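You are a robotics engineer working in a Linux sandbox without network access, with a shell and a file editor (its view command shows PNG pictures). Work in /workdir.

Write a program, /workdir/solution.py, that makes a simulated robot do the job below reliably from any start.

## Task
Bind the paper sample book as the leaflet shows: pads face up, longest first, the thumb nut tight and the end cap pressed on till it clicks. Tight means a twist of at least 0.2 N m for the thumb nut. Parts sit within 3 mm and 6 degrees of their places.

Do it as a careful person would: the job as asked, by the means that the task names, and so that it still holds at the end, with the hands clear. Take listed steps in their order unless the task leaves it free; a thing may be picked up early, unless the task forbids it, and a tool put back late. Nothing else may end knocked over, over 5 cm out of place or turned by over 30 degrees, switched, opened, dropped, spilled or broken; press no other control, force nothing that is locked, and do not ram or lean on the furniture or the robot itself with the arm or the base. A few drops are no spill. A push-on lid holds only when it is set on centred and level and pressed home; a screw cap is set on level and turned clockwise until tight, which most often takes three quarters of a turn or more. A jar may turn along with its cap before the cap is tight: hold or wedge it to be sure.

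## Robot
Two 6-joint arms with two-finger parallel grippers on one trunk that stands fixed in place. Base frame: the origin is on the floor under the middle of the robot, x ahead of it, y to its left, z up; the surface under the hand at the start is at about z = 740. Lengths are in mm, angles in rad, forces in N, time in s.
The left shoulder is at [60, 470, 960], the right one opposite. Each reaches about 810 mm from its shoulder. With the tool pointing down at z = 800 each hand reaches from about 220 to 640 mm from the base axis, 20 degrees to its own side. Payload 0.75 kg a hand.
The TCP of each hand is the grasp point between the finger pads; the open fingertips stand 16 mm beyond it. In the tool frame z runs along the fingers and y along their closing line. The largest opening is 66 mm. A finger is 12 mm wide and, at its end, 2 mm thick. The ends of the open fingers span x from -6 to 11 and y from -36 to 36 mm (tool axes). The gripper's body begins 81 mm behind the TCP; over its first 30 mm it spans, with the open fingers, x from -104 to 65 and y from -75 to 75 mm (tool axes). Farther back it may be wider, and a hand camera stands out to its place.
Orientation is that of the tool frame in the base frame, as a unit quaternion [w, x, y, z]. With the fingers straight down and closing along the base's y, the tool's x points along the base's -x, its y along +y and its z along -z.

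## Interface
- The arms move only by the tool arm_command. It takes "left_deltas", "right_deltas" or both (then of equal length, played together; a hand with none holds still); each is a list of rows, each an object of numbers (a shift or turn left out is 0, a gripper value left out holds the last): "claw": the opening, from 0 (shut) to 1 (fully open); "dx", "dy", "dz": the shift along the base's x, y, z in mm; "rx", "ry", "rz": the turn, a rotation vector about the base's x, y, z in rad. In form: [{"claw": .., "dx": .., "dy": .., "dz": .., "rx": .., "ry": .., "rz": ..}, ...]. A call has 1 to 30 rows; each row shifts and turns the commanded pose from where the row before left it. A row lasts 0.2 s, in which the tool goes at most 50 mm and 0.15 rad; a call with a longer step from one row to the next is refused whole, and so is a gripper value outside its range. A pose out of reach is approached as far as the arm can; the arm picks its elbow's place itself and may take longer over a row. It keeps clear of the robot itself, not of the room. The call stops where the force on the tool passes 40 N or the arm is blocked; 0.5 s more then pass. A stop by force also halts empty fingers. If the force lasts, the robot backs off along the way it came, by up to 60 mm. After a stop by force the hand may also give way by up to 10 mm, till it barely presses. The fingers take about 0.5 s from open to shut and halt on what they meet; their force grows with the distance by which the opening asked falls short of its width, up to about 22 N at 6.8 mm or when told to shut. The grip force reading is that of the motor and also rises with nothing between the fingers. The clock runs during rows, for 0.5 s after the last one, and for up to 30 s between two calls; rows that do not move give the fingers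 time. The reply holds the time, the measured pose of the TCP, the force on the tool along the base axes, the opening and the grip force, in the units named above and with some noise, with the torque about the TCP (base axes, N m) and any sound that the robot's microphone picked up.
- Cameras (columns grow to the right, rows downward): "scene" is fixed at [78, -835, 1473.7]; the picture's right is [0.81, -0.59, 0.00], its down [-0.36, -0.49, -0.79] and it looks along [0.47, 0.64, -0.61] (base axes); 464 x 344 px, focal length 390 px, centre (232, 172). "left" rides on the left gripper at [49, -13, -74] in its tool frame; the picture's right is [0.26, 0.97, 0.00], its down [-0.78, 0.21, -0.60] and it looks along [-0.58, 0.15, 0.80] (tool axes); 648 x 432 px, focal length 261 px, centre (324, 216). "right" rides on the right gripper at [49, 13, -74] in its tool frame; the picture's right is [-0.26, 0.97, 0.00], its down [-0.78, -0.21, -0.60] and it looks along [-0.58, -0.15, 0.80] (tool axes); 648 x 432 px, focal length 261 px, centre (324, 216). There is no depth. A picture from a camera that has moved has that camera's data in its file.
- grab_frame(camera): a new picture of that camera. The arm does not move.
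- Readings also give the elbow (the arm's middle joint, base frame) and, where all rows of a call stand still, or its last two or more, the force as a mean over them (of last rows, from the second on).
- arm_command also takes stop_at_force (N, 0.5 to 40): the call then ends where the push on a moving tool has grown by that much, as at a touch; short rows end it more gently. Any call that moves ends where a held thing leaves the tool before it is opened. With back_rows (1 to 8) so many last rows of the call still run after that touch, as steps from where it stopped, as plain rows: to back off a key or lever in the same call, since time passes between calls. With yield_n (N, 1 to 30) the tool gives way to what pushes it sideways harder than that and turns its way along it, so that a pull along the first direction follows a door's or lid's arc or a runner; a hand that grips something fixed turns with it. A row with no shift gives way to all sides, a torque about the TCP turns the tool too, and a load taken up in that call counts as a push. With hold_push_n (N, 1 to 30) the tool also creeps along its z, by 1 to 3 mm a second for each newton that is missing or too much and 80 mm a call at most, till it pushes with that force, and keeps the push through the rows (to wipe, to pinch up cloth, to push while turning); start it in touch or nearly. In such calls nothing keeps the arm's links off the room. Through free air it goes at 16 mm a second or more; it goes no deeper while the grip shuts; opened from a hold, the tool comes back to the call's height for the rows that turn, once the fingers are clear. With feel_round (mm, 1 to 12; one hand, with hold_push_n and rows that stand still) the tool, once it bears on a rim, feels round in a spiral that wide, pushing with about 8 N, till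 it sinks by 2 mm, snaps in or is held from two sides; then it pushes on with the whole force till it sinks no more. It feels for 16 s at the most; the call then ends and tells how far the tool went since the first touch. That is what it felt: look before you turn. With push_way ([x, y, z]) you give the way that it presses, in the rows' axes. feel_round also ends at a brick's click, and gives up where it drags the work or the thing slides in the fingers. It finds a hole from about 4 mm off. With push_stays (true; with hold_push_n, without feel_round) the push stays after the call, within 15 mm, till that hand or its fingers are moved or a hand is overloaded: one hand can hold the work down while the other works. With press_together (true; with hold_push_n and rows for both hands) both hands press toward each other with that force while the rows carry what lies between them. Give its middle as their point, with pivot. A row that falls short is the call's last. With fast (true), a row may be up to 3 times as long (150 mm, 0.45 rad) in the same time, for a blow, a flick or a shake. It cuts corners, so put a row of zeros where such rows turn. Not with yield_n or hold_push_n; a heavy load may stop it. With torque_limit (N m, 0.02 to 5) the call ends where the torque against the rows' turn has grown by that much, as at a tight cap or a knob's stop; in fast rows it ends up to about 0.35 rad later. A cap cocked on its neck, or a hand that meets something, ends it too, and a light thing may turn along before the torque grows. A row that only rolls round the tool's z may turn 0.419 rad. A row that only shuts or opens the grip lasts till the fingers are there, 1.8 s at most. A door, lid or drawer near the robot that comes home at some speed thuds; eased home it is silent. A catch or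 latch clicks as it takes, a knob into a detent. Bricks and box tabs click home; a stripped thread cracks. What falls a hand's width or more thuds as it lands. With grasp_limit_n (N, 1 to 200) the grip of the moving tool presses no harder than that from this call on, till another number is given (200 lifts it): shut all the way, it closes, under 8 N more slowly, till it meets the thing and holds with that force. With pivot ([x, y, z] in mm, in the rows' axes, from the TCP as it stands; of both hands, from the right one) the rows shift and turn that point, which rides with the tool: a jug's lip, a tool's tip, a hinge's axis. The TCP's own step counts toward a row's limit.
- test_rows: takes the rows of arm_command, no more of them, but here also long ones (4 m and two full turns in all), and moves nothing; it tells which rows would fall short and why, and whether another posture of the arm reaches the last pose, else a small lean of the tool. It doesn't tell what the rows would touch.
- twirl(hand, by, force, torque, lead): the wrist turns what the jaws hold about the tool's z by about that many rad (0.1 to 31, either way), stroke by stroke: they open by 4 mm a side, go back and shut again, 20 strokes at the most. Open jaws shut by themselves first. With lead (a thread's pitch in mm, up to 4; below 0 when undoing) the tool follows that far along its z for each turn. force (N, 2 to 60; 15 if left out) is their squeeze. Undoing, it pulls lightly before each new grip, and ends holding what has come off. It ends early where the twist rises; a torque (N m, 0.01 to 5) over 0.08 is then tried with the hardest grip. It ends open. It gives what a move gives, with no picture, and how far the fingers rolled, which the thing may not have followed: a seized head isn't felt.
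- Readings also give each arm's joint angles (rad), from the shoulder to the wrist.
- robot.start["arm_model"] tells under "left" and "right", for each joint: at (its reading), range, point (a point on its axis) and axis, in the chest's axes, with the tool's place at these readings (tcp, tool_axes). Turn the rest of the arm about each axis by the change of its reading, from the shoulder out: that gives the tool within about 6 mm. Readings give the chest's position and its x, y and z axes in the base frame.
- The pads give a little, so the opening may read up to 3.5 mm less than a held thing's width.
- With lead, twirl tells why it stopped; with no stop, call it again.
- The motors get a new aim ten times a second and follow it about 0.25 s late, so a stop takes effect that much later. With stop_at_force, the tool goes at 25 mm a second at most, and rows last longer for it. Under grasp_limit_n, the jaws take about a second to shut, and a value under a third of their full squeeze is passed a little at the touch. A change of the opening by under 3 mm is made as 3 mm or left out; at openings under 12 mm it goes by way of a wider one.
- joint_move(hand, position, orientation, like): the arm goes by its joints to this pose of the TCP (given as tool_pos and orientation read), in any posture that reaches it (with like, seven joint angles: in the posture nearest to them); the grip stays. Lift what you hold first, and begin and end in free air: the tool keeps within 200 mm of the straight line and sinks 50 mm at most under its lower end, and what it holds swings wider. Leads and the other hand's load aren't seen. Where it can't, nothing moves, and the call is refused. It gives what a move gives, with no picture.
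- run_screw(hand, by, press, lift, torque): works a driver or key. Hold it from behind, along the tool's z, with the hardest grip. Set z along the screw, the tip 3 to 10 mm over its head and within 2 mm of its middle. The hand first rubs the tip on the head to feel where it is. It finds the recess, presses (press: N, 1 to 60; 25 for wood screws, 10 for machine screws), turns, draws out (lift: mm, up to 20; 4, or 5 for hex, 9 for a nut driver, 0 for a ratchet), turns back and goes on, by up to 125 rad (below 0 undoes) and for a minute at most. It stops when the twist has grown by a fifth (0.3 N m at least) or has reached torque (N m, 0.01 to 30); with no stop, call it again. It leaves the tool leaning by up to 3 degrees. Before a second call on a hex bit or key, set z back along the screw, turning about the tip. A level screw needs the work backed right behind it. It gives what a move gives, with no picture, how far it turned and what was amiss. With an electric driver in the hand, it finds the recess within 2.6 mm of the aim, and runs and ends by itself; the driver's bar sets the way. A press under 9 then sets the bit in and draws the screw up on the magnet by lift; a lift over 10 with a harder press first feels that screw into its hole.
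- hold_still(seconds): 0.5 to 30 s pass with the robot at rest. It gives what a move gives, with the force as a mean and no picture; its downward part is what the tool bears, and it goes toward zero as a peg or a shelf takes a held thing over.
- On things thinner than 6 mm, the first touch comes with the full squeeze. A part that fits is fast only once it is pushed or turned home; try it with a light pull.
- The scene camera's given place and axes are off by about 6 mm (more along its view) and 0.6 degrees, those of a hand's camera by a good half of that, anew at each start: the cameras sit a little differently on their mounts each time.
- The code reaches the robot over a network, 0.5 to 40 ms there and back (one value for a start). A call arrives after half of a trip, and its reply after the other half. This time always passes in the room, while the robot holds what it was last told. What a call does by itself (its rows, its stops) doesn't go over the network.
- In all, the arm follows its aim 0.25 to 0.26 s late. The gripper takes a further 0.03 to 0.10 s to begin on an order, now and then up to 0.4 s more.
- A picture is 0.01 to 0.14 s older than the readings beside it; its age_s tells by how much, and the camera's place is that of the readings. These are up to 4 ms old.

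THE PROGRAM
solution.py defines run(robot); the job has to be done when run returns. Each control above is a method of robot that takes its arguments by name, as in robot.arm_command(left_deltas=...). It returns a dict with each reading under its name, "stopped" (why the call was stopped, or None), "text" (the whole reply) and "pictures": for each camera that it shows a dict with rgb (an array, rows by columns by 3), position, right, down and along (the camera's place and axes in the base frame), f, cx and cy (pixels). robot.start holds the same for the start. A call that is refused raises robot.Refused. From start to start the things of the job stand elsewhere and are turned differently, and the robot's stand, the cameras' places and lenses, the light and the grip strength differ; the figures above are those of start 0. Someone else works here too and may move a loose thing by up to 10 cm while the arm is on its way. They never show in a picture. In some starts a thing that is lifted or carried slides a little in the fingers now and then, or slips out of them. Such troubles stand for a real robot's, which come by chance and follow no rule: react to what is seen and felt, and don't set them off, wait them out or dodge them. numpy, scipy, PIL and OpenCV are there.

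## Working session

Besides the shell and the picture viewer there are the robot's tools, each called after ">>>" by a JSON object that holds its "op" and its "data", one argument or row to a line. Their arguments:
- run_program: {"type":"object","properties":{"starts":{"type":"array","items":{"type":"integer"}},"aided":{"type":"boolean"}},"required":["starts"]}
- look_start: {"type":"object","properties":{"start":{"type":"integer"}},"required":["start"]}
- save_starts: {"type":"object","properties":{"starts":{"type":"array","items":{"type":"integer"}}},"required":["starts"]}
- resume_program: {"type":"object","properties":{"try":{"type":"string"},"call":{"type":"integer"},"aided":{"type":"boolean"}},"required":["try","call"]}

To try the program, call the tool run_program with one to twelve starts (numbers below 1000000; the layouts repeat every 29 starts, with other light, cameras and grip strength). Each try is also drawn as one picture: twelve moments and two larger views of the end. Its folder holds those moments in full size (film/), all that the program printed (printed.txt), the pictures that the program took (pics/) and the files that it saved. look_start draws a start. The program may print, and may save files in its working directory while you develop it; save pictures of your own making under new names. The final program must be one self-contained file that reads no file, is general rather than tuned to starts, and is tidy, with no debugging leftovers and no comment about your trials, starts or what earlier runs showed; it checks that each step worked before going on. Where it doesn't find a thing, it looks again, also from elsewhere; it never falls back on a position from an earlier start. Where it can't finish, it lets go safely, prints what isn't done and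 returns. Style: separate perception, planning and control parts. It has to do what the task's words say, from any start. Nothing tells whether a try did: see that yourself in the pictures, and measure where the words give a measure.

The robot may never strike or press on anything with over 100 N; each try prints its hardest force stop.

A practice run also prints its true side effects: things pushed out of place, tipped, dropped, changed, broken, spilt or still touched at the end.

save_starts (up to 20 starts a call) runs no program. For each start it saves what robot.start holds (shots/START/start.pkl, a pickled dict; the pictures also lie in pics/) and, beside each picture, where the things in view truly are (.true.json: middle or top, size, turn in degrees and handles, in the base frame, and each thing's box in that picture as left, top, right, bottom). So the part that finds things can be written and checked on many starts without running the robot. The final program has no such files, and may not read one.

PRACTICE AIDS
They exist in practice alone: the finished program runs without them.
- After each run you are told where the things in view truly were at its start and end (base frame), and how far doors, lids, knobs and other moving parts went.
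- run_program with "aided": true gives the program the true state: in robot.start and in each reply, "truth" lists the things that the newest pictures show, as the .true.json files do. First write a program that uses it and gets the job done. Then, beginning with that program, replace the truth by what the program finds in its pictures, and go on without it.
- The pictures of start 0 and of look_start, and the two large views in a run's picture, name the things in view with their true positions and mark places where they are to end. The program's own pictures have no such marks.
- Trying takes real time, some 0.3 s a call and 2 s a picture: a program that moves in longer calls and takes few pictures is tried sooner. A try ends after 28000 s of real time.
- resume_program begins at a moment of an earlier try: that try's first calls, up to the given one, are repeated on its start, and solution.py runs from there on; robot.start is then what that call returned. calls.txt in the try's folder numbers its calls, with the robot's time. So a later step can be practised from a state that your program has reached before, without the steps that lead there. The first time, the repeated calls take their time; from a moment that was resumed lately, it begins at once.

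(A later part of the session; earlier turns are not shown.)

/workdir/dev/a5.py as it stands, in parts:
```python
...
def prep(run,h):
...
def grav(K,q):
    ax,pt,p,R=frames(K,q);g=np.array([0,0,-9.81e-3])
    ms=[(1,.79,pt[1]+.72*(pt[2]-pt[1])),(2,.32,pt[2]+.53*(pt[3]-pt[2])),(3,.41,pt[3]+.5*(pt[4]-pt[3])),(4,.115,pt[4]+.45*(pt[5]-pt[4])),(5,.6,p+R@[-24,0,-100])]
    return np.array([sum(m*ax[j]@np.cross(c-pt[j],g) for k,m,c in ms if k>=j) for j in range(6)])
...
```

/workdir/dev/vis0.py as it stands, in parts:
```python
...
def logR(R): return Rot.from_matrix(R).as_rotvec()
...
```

```bash
cd /workdir; cat > dev/a6.py <<'E'
from a5 import *
def fkx(K,q,dl,tilt):
    T=np.eye(4)
    for i in range(6):
        Ri=rv(K.A[i]*(q[i]-K.q0[i]))
        T=T@T_(p=dl[i]+K.P[i])@T_(rv(tilt[i]))@T_(Ri)@T_(p=-K.P[i])
    return T@T_(K.R,K.t)
def fit2(K,M,V,terms,show=False):
    tg=[grav(K,v['q']) for v in V]
    dirs=[K.P[2]-K.P[1],K.P[3]-K.P[2],K.t-K.P[4]];dirs=[d/np.linalg.norm(d) for d in dirs]
    def errs(x):
        out=[]
        dl=x[18:36].reshape(6,3).copy();tl=x[36:54].reshape(6,3)
        dl[2]+=dirs[0]*x[54];dl[3]+=dirs[1]*x[55]
        for v,t in zip(V,tg):
            C=fkx(K,v['q']+x[6:12]+x[12:18]*t+x[56:62]*v['tau'],dl,tl)@M@T_(rv(x[3:6]),x[:3])
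            out.append(np.r_[v['C'][:3,3]-C[:3,3],logR(v['C'][:3,:3]@C[:3,:3].T)])
        return np.array(out)
    e=1e-6
    sig=np.r_[[5]*3,[.02]*3,[.1]*6,[.01 if 'g' in terms else e]*6,[5 if 'b' in terms else e]*3,[3 if 'd' in terms else e]*15,[.01 if 'B' in terms else e]*3,[.01 if 'a' in terms else e]*15,[5 if 'l' in terms else e]*2,[.003 if 't' in terms else e]*6]
    fr=sig>e*2
    def full(y): x=np.zeros(62);x[fr]=y;return x
    r=least_squares(lambda y:np.r_[np.concatenate([v['W']@e for v,e in zip(V,errs(full(y)))]),y/sig[fr]],np.zeros(fr.sum()),x_scale=sig[fr],loss='cauchy',f_scale=2)
    x=full(r.x);E=errs(x)
    print(terms,'cost',round(r.cost),'mad',np.median(abs(E[:,:3]),0),np.degrees(np.median(abs(E[:,3:]),0)),'mount',x[:3],np.degrees(x[3:6]),'b',x[6:12]*1000,'g',x[12:18]*1000,'base',x[18:21],x[36:39]*1000,'len',x[54:56],'t',x[56:]*1000)
    if 'd' in terms: print('     d',x[18:36])
    if 'a' in terms: print('     a',x[36:54]*1000)
    if show:
        for v,e in zip(V,E): print(v['i'],v['n'],e[:3],np.degrees(e[3:]),v['q'],np.linalg.norm(v['W']@e).round(1))
for run in ('006_start0','006_start5'):
    for h in('left','right'):
        K,M,V=prep(run,h);print(run,h)
        for terms in ('l','b','B','bB','lb','lbB','lbg','lbt','lbBda'): fit2(K,M,V,terms,terms=='lbB' and h=='right')
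E
cd dev; export OMP_NUM_THREADS=1 OPENBLAS_NUM_THREADS=1; python3 a6.py
```

```text
006_start0 left
l cost 207 mad [0.52 0.26 0.25] [0.08 0.06 0.03] mount [2.12 2.01 1.56] [-0.1   0.24 -0.17] b [-1.75  0.23  1.88 -0.23  4.86 96.97] g [0. 0. 0. 0. 0. 0.] base [0. 0. 0.] [0. 0. 0.] len [-0.1   0.37] t [0. 0. 0. 0. 0. 0.]
b cost 129 mad [0.25 0.19 0.22] [0.05 0.06 0.03] mount [1.98 1.85 1.57] [-0.12  0.21 -0.18] b [  3.78   3.04  -2.05   0.7    5.64 102.25] g [0. 0. 0. 0. 0. 0.] base [1.64 2.91 0.23] [0. 0. 0.] len [0. 0.] t [0. 0. 0. 0. 0. 0.]
B cost 189 mad [0.66 0.3  0.19] [0.07 0.05 0.03] mount [2.04 2.27 1.28] [-0.08  0.23 -0.17] b [-1.92  6.14  0.1   0.83  4.4  96.69] g [0. 0. 0. 0. 0. 0.] base [0. 0. 0.] [-0.65 -4.17  0.02] len [0. 0.] t [0. 0. 0. 0. 0. 0.]
bB cost 106 mad [0.21 0.21 0.24] [0.06 0.05 0.03] mount [2.   1.94 1.52] [-0.11  0.22 -0.18] b [  3.3    8.7   -4.05   1.79   5.38 101.53] g [0. 0. 0. 0. 0. 0.] base [1.34 2.94 0.63] [-0.33 -3.94 -0.03] len [0. 0.] t [0. 0. 0. 0. 0. 0.]
lb cost 118 mad [0.21 0.22 0.26] [0.05 0.06 0.02] mount [1.98 1.98 1.26] [-0.13  0.21 -0.19] b [  4.05   4.75  -3.55   0.73   5.34 102.5 ] g [0. 0. 0. 0. 0. 0.] base [1.94 2.91 1.09] [0. 0. 0.] len [-1.11  0.24] t [0. 0. 0. 0. 0. 0.]
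lbB cost 102 mad [0.19 0.19 0.21] [0.06 0.05 0.03] mount [1.99 1.99 1.36] [-0.11  0.22 -0.18] b [  3.55   8.8   -4.33   1.59   5.12 101.83] g [0. 0. 0. 0. 0. 0.] base [1.53 2.95 1.27] [-0.28 -3.39 -0.04] len [-0.76  0.33] t [0. 0. 0. 0. 0. 0.]
lbg cost 116 mad [0.23 0.19 0.2 ] [0.05 0.06 0.02] mount [1.96 2.   1.16] [-0.12  0.21 -0.19] b [  4.    17.23 -10.04   0.7    5.16 102.45] g [-0.   -1.11  0.92 -0.06 -2.19 -0.86] base [1.94 2.85 1.06] [0. 0. 0.] len [-0.29 -1.12] t [0. 0. 0. 0. 0. 0.]
lbt cost 112 mad [0.2  0.2  0.16] [0.05 0.06 0.02] mount [1.94 1.93 1.37] [-0.12  0.22 -0.18] b [  3.95   6.46  -4.69   0.58   5.04 102.43] g [0. 0. 0. 0. 0. 0.] base [1.87 2.84 1.24] [0. 0. 0.] len [-0.69 -0.31] t [ 0.02 -0.19 -0.02  0.39  0.05  1.81]
lbBda cost 95 mad [0.2  0.16 0.13] [0.06 0.06 0.02] mount [2.02 1.89 1.49] [-0.11  0.21 -0.19] b [ -0.12   6.73  -1.68   0.93   5.23 100.51] g [0. 0. 0. 0. 0. 0.] base [1.59 2.87 0.85] [-0.12 -3.44  0.  ] len [-0.79 -0.32] t [0. 0. 0. 0. 0. 0.]
     d [ 1.59  2.87  0.85  0.52 -1.5   0.3  -0.43 -0.16 -0.25 -0.44 -0.16 -0.39 -0.    0.12  0.32 -0.02  0.14 -0.03]
     a [-0.12 -3.44  0.    0.51 -0.56  0.    0.35 -0.49 -1.66 -0.76 -0.47 -1.62  0.04  0.03  0.23 -0.82  0.94  0.82]
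006_start0 right
l cost 369 mad [0.48 1.77 0.91] [0.39 0.21 0.06] mount [-1.14  1.86  2.92] [-0.61  0.24  0.19] b [-27.31  12.48 -20.99  73.73  24.11 -17.86] g [0. 0. 0. 0. 0. 0.] base [0. 0. 0.] [0. 0. 0.] len [-1.82 -1.23] t [0. 0. 0. 0. 0. 0.]
b cost 272 mad [0.74 0.65 1.13] [0.2  0.23 0.07] mount [-1.02  2.54  3.44] [-0.48  0.17  0.15] b [-22.08   1.44 -19.93  76.91  30.22 -13.07] g [0. 0. 0. 0. 0. 0.] base [-0.56 -4.18 -5.79] [0. 0. 0.] len [0. 0.] t [0. 0. 0. 0. 0. 0.]
B cost 314 mad [0.66 1.01 0.75] [0.21 0.13 0.09] mount [-0.96  0.72  4.43] [-0.66  0.1   0.08] b [-28.12   0.65  -8.8   71.38  21.19 -18.42] g [0. 0. 0. 0. 0. 0.] base [0. 0. 0.] [ 5.93  5.63 -0.28] len [0. 0.] t [0. 0. 0. 0. 0. 0.]
bB cost 198 mad [0.69 0.7  0.68] [0.19 0.13 0.06] mount [-0.52  2.55  3.09] [-0.54  0.09  0.06] b [-21.7   -0.9  -19.7   73.3   28.35 -11.92] g [0. 0. 0. 0. 0. 0.] base [-0.93 -4.03 -4.6 ] [ 3.45  7.39 -0.22] len [0. 0.] t [0. 0. 0. 0. 0. 0.]
lb cost 256 mad [0.66 0.55 0.73] [0.17 0.19 0.09] mount [-0.75  2.42  3.52] [-0.51  0.11  0.09] b [-24.     2.73 -22.12  77.93  32.72 -14.77] g [0. 0. 0. 0. 0. 0.] base [-1.9  -4.13 -7.9 ] [0. 0. 0.] len [ 2.79 -0.6 ] t [0. 0. 0. 0. 0. 0.]
lbB cost 180 mad [0.55 0.6  0.71] [0.13 0.11 0.07] mount [-0.66  2.82  2.82] [-0.53  0.11  0.09] b [-22.08 -10.96 -19.06  74.36  29.44 -12.64] g [0. 0. 0. 0. 0. 0.] base [ 0.47 -3.42 -6.92] [-0.92 14.75 -0.22] len [ 1.   -2.45] t [0. 0. 0. 0. 0. 0.]
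3 208 [-5.92 -0.79 -3.29] [ 0.47 -1.41  0.07] [-0.04  0.18  1.81 -0.11  1.25 -2.8 ] 8.3
5 344 [-0.1  -0.54 -2.15] [ 0.3   0.03 -0.07] [ 0.7   0.4   1.57  0.39  0.93 -2.46] 3.7
11 258 [0.94 0.44 0.32] [-0.12  0.11  0.13] [ 0.3   0.48  1.4   0.27  1.38 -1.73] 3.9
13 318 [-0.51  0.94 -1.27] [-0.03 -0.22 -0.07] [ 0.29  0.5   1.37  0.25  1.3  -0.93] 7.3
15 319 [ 0.66  0.21 -0.21] [-0.06  0.02 -0.02] [ 0.42  0.5   1.38  0.02  1.29 -0.76] 5.1
17 338 [0.93 0.3  0.91] [-0.23  0.12  0.24] [ 0.35  0.15  2.02  0.43  0.56 -0.49] 11.9
19 394 [-0.29 -1.07 -0.16] [ 0.15 -0.07  0.04] [ 0.48  0.48  1.39 -0.15  1.39 -0.11] 4.0
23 468 [ 0.16 -0.67 -0.07] [0.11 0.02 0.  ] [0.34 0.43 1.47 0.09 1.12 0.26] 2.4
25 300 [ 0.25 -1.12 -0.35] [ 0.23  0.13 -0.02] [0.75 0.45 1.51 0.31 0.65 0.44] 5.9
32 288 [ 1.01 -0.43 -0.03] [ 0.08  0.2  -0.03] [ 0.38  0.78  0.81 -0.07  1.59  2.13] 3.7
35 227 [-0.44  0.34  0.72] [-0.07 -0.09  0.09] [ 0.39  0.85  0.84 -0.24  1.73  2.69] 4.6
37 224 [ 1.09  0.53 -0.48] [-0.09  0.25  0.1 ] [ 0.36  0.64  1.17 -0.04  1.41  2.7 ] 3.5
41 268 [ 0.6  -0.13  0.49] [ 0.08  0.12 -0.03] [0.44 0.48 1.42 0.12 1.27 2.14] 3.2
43 291 [ 0.45 -1.58  0.37] [0.4  0.09 0.04] [ 0.44  0.78  0.88 -0.16  1.57  1.71] 3.5
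49 229 [-10.02   0.06  -1.89] [ 0.11 -2.35 -0.12] [ 0.8   0.75  0.92 -0.11  1.53  0.39] 12.8
51 518 [-0.67 -0.2  -0.69] [ 0.02 -0.12  0.11] [0.33 0.49 1.42 0.23 1.28 0.19] 6.9
53 439 [0.71 0.21 1.21] [-0.08  0.28 -0.05] [ 0.42  0.43  1.53 -0.12  1.02 -0.07] 4.5
55 315 [ 1.48 -1.79  1.94] [ 0.14  0.53 -0.06] [ 0.93  0.63  1.15 -0.23  1.21 -0.13] 11.6
57 435 [ 0.24 -1.2  -2.02] [ 0.36  0.06 -0.08] [ 0.84  0.82  0.79 -0.12  1.63 -0.7 ] 7.6
59 295 [ 0.2   0.77 -0.22] [-0.14 -0.02 -0.02] [ 0.42  0.48  1.44 -0.09  1.27 -0.84] 4.2
61 361 [ 0.11 -0.83 -2.14] [ 0.37  0.07 -0.08] [ 0.81  0.72  0.97 -0.09  1.41 -1.12] 6.6
63 261 [ 0.36 -1.19 -3.37] [0.61 0.   0.08] [-0.11  0.15  1.96  0.18  0.93 -1.84] 6.7
lbg cost 240 mad [0.73 0.72 1.06] [0.16 0.2  0.08] mount [-0.9   1.6   4.35] [-0.63  0.15  0.12] b [-23.9   23.74 -22.15  77.62  32.46 -14.75] g [ 0.   -2.06 -1.81  5.6  10.58  6.39] base [-2.07 -4.24 -4.51] [0. 0. 0.] len [ 1.22 -0.81] t [0. 0. 0. 0. 0. 0.]
lbt cost 243 mad [0.91 0.46 0.86] [0.2  0.23 0.07] mount [-0.81  2.84  3.22] [-0.5   0.1   0.08] b [-23.62   2.6  -22.85  77.93  33.3  -14.61] g [0. 0. 0. 0. 0. 0.] base [-2.17 -4.37 -8.14] [0. 0. 0.] len [1.85 0.11] t [-0.21 -0.96  0.39 -1.84 -0.49 -0.5 ]
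lbBda cost 151 mad [0.54 0.52 0.72] [0.18 0.11 0.05] mount [-0.59  3.05  2.56] [-0.53  0.1   0.07] b [-14.32 -13.28 -16.81  71.54  30.24 -11.77] g [0. 0. 0. 0. 0. 0.] base [ 0.65 -3.68 -5.68] [-0.86 14.24 -0.14] len [ 0.61 -1.95] t [0. 0. 0. 0. 0. 0.]
     d [ 0.65 -3.68 -5.68  0.14  0.91 -1.66 -0.32  0.35  0.21 -0.75 -0.14 -0.47  0.57 -1.3  -0.58  1.73 -0.03 -0.1 ]
     a [ -0.86  14.24  -0.14   4.13   4.65  -0.14   2.32   2.45  -2.47   2.31   1.28 -10.49  -0.7   -0.34   7.01  -4.28  -2.52   0.16]
006_start5 left
l cost 265 mad [0.44 0.54 0.27] [0.14 0.14 0.06] mount [-3.2  -1.13 -0.04] [-0.12 -0.33  0.04] b [-19.7    3.96  -6.8   48.38  10.47 -43.13] g [0. 0. 0. 0. 0. 0.] base [0. 0. 0.] [0. 0. 0.] len [-0.39 -0.12] t [0. 0. 0. 0. 0. 0.]
b cost 200 mad [0.31 0.45 0.39] [0.09 0.07 0.04] mount [-3.21 -1.43  0.43] [-0.11 -0.32  0.04] b [-13.75  -2.75  -0.41  48.97  10.53 -37.69] g [0. 0. 0. 0. 0. 0.] base [ 2.45  2.65 -1.39] [0. 0. 0.] len [0. 0.] t [0. 0. 0. 0. 0. 0.]
B cost 261 mad [0.49 0.48 0.28] [0.13 0.1  0.05] mount [-3.17 -1.7   0.5 ] [-0.11 -0.34  0.04] b [-19.4    4.29  -3.91  47.58  10.22 -42.96] g [0. 0. 0. 0. 0. 0.] base [0. 0. 0.] [-2.87 -1.67  0.19] len [0. 0.] t [0. 0. 0. 0. 0. 0.]
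bB cost 192 mad [0.25 0.54 0.32] [0.12 0.1  0.04] mount [-3.22 -1.21  0.32] [-0.08 -0.31  0.04] b [-13.68   3.13  -2.    48.62  10.5  -37.8 ] g [0. 0. 0. 0. 0. 0.] base [ 2.31  2.76 -1.52] [-3.6  -3.49  0.14] len [0. 0.] t [0. 0. 0. 0. 0. 0.]
lb cost 182 mad [0.31 0.38 0.33] [0.1  0.09 0.04] mount [-3.16 -1.07  0.05] [-0.11 -0.32  0.03] b [-14.04  -2.43  -0.97  49.18  10.02 -38.02] g [0. 0. 0. 0. 0. 0.] base [ 3.68  1.73 -1.64] [0. 0. 0.] len [-0.86 -1.19] t [0. 0. 0. 0. 0. 0.]
lbB cost 177 mad [0.36 0.43 0.24] [0.08 0.1  0.04] mount [-3.11 -1.03  0.05] [-0.1  -0.33  0.03] b [-13.83  -4.74  -1.31  48.25  10.29 -37.91] g [0. 0. 0. 0. 0. 0.] base [ 3.71  1.69 -1.83] [-0.06  2.77  0.14] len [-0.79 -1.47] t [0. 0. 0. 0. 0. 0.]
lbg cost 172 mad [0.31 0.42 0.24] [0.07 0.09 0.03] mount [-3.11 -1.73  1.07] [-0.14 -0.34  0.02] b [-13.61 -10.16   5.87  48.95   9.4  -37.67] g [-0.    0.73 -1.34  6.25  6.42 -1.52] base [ 3.75  1.94 -0.23] [0. 0. 0.] len [-1.38 -0.39] t [0. 0. 0. 0. 0. 0.]
lbt cost 176 mad [0.31 0.38 0.31] [0.09 0.1  0.05] mount [-3.13 -1.11  0.13] [-0.1  -0.32  0.03] b [-13.96  -4.08   1.08  49.31   9.25 -37.89] g [0. 0. 0. 0. 0. 0.] base [ 3.71  1.81 -2.07] [0. 0. 0.] len [-0.49 -1.14] t [-0.02 -0.01 -0.02  0.18  0.16  4.89]
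lbBda cost 171 mad [0.34 0.3  0.27] [0.07 0.08 0.04] mount [-3.09 -1.01 -0.07] [-0.11 -0.33  0.02] b [-17.4   -3.53  -2.45  46.96  11.82 -37.29] g [0. 0. 0. 0. 0. 0.] base [ 3.86  2.08 -0.09] [0.44 3.88 0.17] len [-0.65 -0.84] t [0. 0. 0. 0. 0. 0.]
     d [ 3.86  2.08 -0.09  0.01 -0.7  -0.03 -0.41 -0.14 -0.2  -0.53  0.02 -0.98 -0.26  0.18  0.18 -0.47  0.46 -0.19]
     a [ 0.44  3.88  0.17 -0.41  0.48  0.17  0.4  -0.58 -2.76 -2.05 -0.91 -1.5  -0.17  0.42  0.11  0.03 -1.09 -0.37]
006_start5 right
l cost 244 mad [0.3  0.5  0.27] [0.07 0.06 0.04] mount [ 2.15  2.26 -1.96] [ 0.35  0.13 -0.1 ] b [-30.54  -3.37   6.33  72.36 -12.41 -26.45] g [0. 0. 0. 0. 0. 0.] base [0. 0. 0.] [0. 0. 0.] len [-1.85 -0.59] t [0. 0. 0. 0. 0. 0.]
b cost 206 mad [0.39 0.3  0.24] [0.07 0.03 0.03] mount [ 2.19  2.19 -1.6 ] [ 0.35  0.1  -0.11] b [-26.67  -6.93   6.48  73.09  -9.8  -22.87] g [0. 0. 0. 0. 0. 0.] base [-0.46 -2.8  -2.6 ] [0. 0. 0.] len [0. 0.] t [0. 0. 0. 0. 0. 0.]
B cost 232 mad [0.68 0.59 0.29] [0.08 0.09 0.05] mount [ 1.99  1.06 -0.71] [ 0.32  0.13 -0.09] b [-30.49   9.29  10.72  72.3  -12.86 -26.77] g [0. 0. 0. 0. 0. 0.] base [0. 0. 0.] [  6.96 -14.7   -0.29] len [0. 0.] t [0. 0. 0. 0. 0. 0.]
bB cost 165 mad [0.36 0.34 0.19] [0.07 0.07 0.04] mount [ 2.34  2.48 -1.94] [ 0.33  0.09 -0.12] b [-24.78  10.12   5.08  74.79  -9.04 -21.41] g [0. 0. 0. 0. 0. 0.] base [ 0.54 -3.48 -3.27] [  5.56 -15.74  -0.23] len [0. 0.] t [0. 0. 0. 0. 0. 0.]
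lb cost 182 mad [0.25 0.27 0.25] [0.08 0.05 0.04] mount [ 2.42  2.9  -2.3 ] [ 0.35  0.08 -0.13] b [-23.85  -8.58   8.55  73.49 -10.92 -20.22] g [0. 0. 0. 0. 0. 0.] base [ 3.64 -2.44 -2.91] [0. 0. 0.] len [-2.12 -2.19] t [0. 0. 0. 0. 0. 0.]
lbB cost 154 mad [0.18 0.3  0.19] [0.06 0.05 0.04] mount [ 2.4   2.94 -2.42] [ 0.34  0.1  -0.12] b [-24.45   9.04   4.36  75.38 -10.12 -21.24] g [0. 0. 0. 0. 0. 0.] base [ 1.6  -3.15 -2.56] [  3.89 -13.59  -0.23] len [-1.32 -0.57] t [0. 0. 0. 0. 0. 0.]
3 269 [-19.63   6.79   1.19] [-1.27 -4.64 -0.09] [ 0.03  0.69  0.99 -0.11  1.56 -2.76] 15.4
7 376 [0.04 0.24 0.06] [-0.06 -0.05  0.  ] [ 0.35  0.83  0.78  0.27  1.64 -1.63] 2.8
9 494 [-0.21 -0.51 -0.12] [ 0.04 -0.02 -0.  ] [ 0.54  0.58  1.26 -0.07  1.28 -1.39] 2.9
11 512 [ 0.42 -0.14 -0.07] [-0.08  0.01  0.08] [ 0.48  0.41  1.54  0.05  1.04 -1.18] 4.9
13 424 [ 0.18 -0.6   0.23] [0.   0.06 0.01] [ 0.54  0.53  1.29  0.02  1.34 -0.65] 4.4
15 517 [-0.02 -0.15 -0.18] [ 0.05 -0.04  0.04] [ 0.41  0.53  1.34  0.02  1.26 -0.2 ] 2.2
18 394 [-0.37  0.4  -0.69] [-0.09 -0.21 -0.04] [ 0.44  0.91  0.79 -0.11  1.47  0.03] 3.5
21 485 [0.33 0.14 0.88] [-0.07  0.08 -0.  ] [0.45 0.53 1.35 0.23 1.29 0.31] 4.5
23 600 [-0.04  1.34  0.07] [ 0.03  0.05 -0.1 ] [0.85 0.51 1.41 0.23 0.66 0.61] 10.2
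25 448 [-1.54  3.18  0.18] [-0.24 -0.24 -0.15] [ 0.85  0.83  0.78 -0.12  1.26  1.54] 22.0
30 413 [-0.15 -0.13  0.11] [ 0.05 -0.02 -0.  ] [0.32 0.62 1.28 0.14 0.95 2.08] 1.3
40 244 [ 0.26  0.27 -0.3 ] [-0.1   0.1   0.01] [ 0.46  0.9   0.72 -0.23  1.8   2.75] 1.4
54 486 [ 0.17 -0.3   0.44] [-0.03  0.12  0.03] [0.45 0.49 1.41 0.08 1.13 0.39] 3.4
56 528 [ 0.17 -0.42  0.19] [0.08 0.08 0.05] [ 0.53  0.48  1.44 -0.14  1.07  0.04] 3.4
58 603 [-0.12  0.29  2.01] [-0.06  0.23 -0.01] [ 1.    0.72  0.98 -0.23  1.3  -0.06] 11.0
60 452 [ 0.27 -0.3   0.29] [-0.06  0.04  0.17] [ 0.48  0.19  1.96  0.33  0.54 -0.27] 5.3
62 234 [-0.04 -0.56 -0.13] [ 0.16  0.04 -0.06] [ 0.87  0.7   1.    0.12  1.42 -1.14] 3.3
65 323 [-0.18  0.9   0.34] [-0.02  0.01 -0.06] [ 0.04  0.73  1.11 -0.08  1.3  -1.22] 6.5
69 401 [-0.    0.86 -0.02] [-0.12 -0.    0.02] [ 0.34  0.94  0.63  0.17  1.64 -1.57] 4.9
72 303 [ 0.78 -0.14 -0.14] [ 0.06  0.07 -0.17] [ 0.55  0.84  0.81 -0.07  1.82 -1.77] 7.0
74 256 [ 0.21  0.12 -0.24] [-0.02 -0.    0.09] [ 0.41  0.27  1.76  0.15  0.95 -2.4 ] 2.8
lbg cost 181 mad [0.28 0.27 0.28] [0.09 0.05 0.04] mount [ 2.42  2.84 -2.21] [ 0.34  0.09 -0.12] b [-23.88  -4.22   3.03  73.45 -10.85 -20.24] g [-0.   -0.4   1.24  0.73 -0.02  5.03] base [ 3.59 -2.44 -2.88] [0. 0. 0.] len [-1.82 -2.67] t [0. 0. 0. 0. 0. 0.]
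lbt cost 176 mad [0.26 0.2  0.22] [0.07 0.05 0.03] mount [ 2.43  2.68 -2.1 ] [ 0.35  0.08 -0.13] b [-23.93  -8.97  10.07  73.4  -11.84 -20.36] g [0. 0. 0. 0. 0. 0.] base [ 3.49 -2.48 -2.64] [0. 0. 0.] len [-1.73 -2.03] t [-0.02 -0.04 -0.03  0.51  0.17  7.82]
lbBda cost 139 mad [0.23 0.31 0.2 ] [0.06 0.06 0.03] mount [ 2.41  2.44 -1.89] [ 0.34  0.09 -0.11] b [ -7.35  10.06   3.83  74.64 -10.2  -18.93] g [0. 0. 0. 0. 0. 0.] base [ 1.18 -3.35 -3.14] [  5.04 -15.09  -0.06] len [-0.68 -0.7 ] t [0. 0. 0. 0. 0. 0.]
     d [ 1.18 -3.35 -3.14  2.26 -0.14 -1.06  1.61 -0.99 -0.23  1.45 -1.24  0.67 -0.03 -0.23 -0.12 -0.08 -0.31  1.06]
     a [  5.04 -15.09  -0.06   0.45   0.97  -0.07   2.99   5.5   -4.86  -0.43   2.52 -12.51   0.1   -0.01   4.64  -1.14  -2.94   0.21]
```

```bash
cd /workdir && ls -la . dev runs && cat dev/xlib.py dev/kin0.py dev/truths.py
```

```text
.:
total 40
drwxr-xr-x  8 agent agent 4096 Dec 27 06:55 .
drwxr-xr-x 22 root  root  4096 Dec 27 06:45 ..
drwxr-xr-x  2 agent agent 4096 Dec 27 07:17 dev
drwxr-xr-x  2 agent agent 4096 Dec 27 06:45 pics
drwxr-xr-x  7 agent agent 4096 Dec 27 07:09 runs
drwxr-xr-x 31 agent agent 4096 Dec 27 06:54 shots
-rw-r--r--  1 agent agent 5663 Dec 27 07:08 solution.py
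drwxr-xr-x  3 agent agent 4096 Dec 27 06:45 start0
drwxr-xr-x  2 agent agent 4096 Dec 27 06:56 v

dev:
total 428
drwxr-xr-x 2 agent agent   4096 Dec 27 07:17 .
drwxr-xr-x 8 agent agent   4096 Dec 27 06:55 ..
-rw-r--r-- 1 agent agent    564 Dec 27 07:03 a1.py
-rw-r--r-- 1 agent agent   1845 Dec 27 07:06 a2.py
-rw-r--r-- 1 agent agent    779 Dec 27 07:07 a3.py
-rw-r--r-- 1 agent agent   1700 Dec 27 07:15 a4.py
-rw-r--r-- 1 agent agent   3161 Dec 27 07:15 a5.py
-rw-r--r-- 1 agent agent   1956 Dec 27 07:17 a6.py
-rw-r--r-- 1 agent agent   5689 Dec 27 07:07 ba.py
-rw-r--r-- 1 agent agent 169218 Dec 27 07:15 cal_006_start0.pkl
-rw-r--r-- 1 agent agent 169696 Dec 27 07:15 cal_006_start5.pkl
-rw-r--r-- 1 agent agent   1189 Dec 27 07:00 e1.py
-rw-r--r-- 1 agent agent   2534 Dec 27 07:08 e2.py
-rw-r--r-- 1 agent agent   1155 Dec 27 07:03 kin0.py
-rw-r--r-- 1 agent agent    525 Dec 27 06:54 mont.py
-rw-r--r-- 1 agent agent   7321 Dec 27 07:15 o0.txt
-rw-r--r-- 1 agent agent   7342 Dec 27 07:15 o5.txt
-rw-r--r-- 1 agent agent   1187 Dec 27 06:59 reach.py
-rw-r--r-- 1 agent agent    966 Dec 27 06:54 truths.py
-rw-r--r-- 1 agent agent   4364 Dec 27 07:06 vis0.py
-rw-r--r-- 1 agent agent   1974 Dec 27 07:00 xlib.py

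runs:
total 28
drwxr-xr-x 7 agent agent 4096 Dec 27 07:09 .
drwxr-xr-x 8 agent agent 4096 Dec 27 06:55 ..
drwxr-xr-x 3 agent agent 4096 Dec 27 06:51 002_start1
drwxr-xr-x 4 agent agent 4096 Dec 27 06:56 004_start0
drwxr-xr-x 4 agent agent 4096 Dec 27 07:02 005_start0
drwxr-xr-x 4 agent agent 4096 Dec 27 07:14 006_start0
drwxr-xr-x 4 agent agent 4096 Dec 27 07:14 006_start5
import numpy as np, time, pickle
from scipy.spatial.transform import Rotation as Rot

def q2R(q): return Rot.from_quat([q[1],q[2],q[3],q[0]]).as_matrix()
DOWN=np.diag([-1.,1,-1])
def pose(yaw,pitch=0): return Rot.from_euler('z',yaw,degrees=True).as_matrix()@Rot.from_euler('y',-pitch,degrees=True).as_matrix()@DOWN
class X:
    def __init__(s,robot):
        s.robot=robot; s.log=[]; s.last=robot.start
        s.cmd={h:(np.array(robot.start[h+'_tool_pos']),q2R(robot.start[h+'_orientation'])) for h in('left','right')}
        s.log.append(('start',{},robot.start,dict(s.cmd)))
    def call(s,name,**kw):
        r=getattr(s.robot,name)(**kw)
        s.log.append((name,kw,r,dict(s.cmd)))
        if 'time_s' in r: s.last=r
        return r
    def save(s): pickle.dump(s.log,open('log.pkl','wb'))
    def rows(s,h,p,R,step=40,claw=None):
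        p0,R0=s.cmd[h]; p=np.array(p,float)
        rv=Rot.from_matrix(R@R0.T).as_rotvec(); d=p-p0
        n=int(max(1,np.ceil(np.linalg.norm(d)/step),np.ceil(np.linalg.norm(rv)/0.13)))
        row=dict(dx=d[0]/n,dy=d[1]/n,dz=d[2]/n,rx=rv[0]/n,ry=rv[1]/n,rz=rv[2]/n)
        if claw is not None: row['claw']=claw
        s.cmd[h]=(p,R)
        return [row]*n
    def go(s,h,p,R,claw=None,step=40,extra=0,**kw):
        r=s.call('arm_command',**{h+'_deltas':s.rows(h,p,R,step,claw)+[{'dx':0}]*extra},**kw)
        s.show(h,r); return r
    def show(s,h,r):
        p,R=s.cmd[h]
        e=Rot.from_matrix(q2R(r[h+'_orientation'])@R.T).as_rotvec()
        print(len(s.log)-1,h,np.round(p,1),'err',np.round(np.array(r[h+'_tool_pos'])-p,1),np.round(np.degrees(e),1),'F',r[h+'_force'],'w',r[h+'_grip_width'],r[h+'_grasp_force'],r['stopped'],r['time_s'])
    def settle(s,h,p,R,n=2):
        p=np.array(p,float); s.go(h,p,R)
        for i in range(n):
            e=p-np.array(s.last[h+'_tool_pos']); E=R@q2R(s.last[h+'_orientation']).T
            s.go(h,s.cmd[h][0]+e,E@s.cmd[h][1])
    def grab(s,c): return s.call('grab_frame',camera=c)
import numpy as np
from scipy.spatial.transform import Rotation as Rot
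J=[0,1,3,4,5,6]
class Kin:
    def __init__(s,start,h):
        m=start['arm_model'][h]; c=np.array([0,0,960.])
        s.q0=np.array(m['at'])[J]; s.P=np.array(m['point'])[J]+c; s.A=np.array(m['axis'])[J]; s.A/=np.linalg.norm(s.A,axis=1)[:,None]
        s.t=np.array(m['tcp'])+c; s.R=Rot.from_matrix(np.array(m['tool_axes']).T).as_matrix(); s.rng=np.array(m['range'])[J]
    def fk(s,q,jac=False):
        R=np.eye(3);t=np.zeros(3);ax=[];pt=[]
        for i in range(6):
            ax.append(R@s.A[i]);pt.append(R@s.P[i]+t)
            Ri=Rot.from_rotvec(s.A[i]*(q[i]-s.q0[i])).as_matrix()
            t=t+R@(s.P[i]-Ri@s.P[i]);R=R@Ri
        p=R@s.t+t;R=R@s.R
        if not jac: return p,R
        ax=np.array(ax);pt=np.array(pt)
        return p,R,np.vstack([np.cross(ax,p-pt).T,ax.T])
    def ik(s,p,R,q):
        q=np.array(q,float)
        for i in range(20):
            p1,R1,Jm=s.fk(q,True)
            e=np.r_[p-p1,Rot.from_matrix(R@R1.T).as_rotvec()]
            q+=np.linalg.solve(Jm,e)
        return q
def q2R(q): return Rot.from_quat([q[1],q[2],q[3],q[0]]).as_matrix()
import json,pickle,glob
def truth(s):
    d={}
    rests=[]
    for c in ('scene','left','right'):
        for t in json.load(open(f'/workdir/shots/{s}/pics/000_{c}.true.json'))['things']:
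            if t['name']=='slat rest':
                if not any(r['centre']==t['centre'] for r in rests): rests.append(t)
            else:
                d.setdefault(t['name'],t).setdefault('cams',[]).append(c[0])
    return d,rests
if __name__=='__main__':
  for s in range(29):
    d,r=truth(s)
    st=pickle.load(open(f'/workdir/shots/{s}/start.pkl','rb'))
    print('== ',s,st['left_tool_pos'],st['right_tool_pos'],st['pictures']['scene']['position'],st['pictures']['scene']['f'],st['pictures']['left']['f'],st['pictures']['right']['f'])
    print('  '+'; '.join(f"{n.split()[0]}{int(t['size'][0])} {t['centre'][0]:.0f},{t['centre'][1]:.0f},{t['centre'][2]:.0f} {t['yaw']:.0f}"+('' if not t['tilt'] else f" T{t['tilt']}")+' '+''.join(t['cams']) for n,t in d.items()))
```

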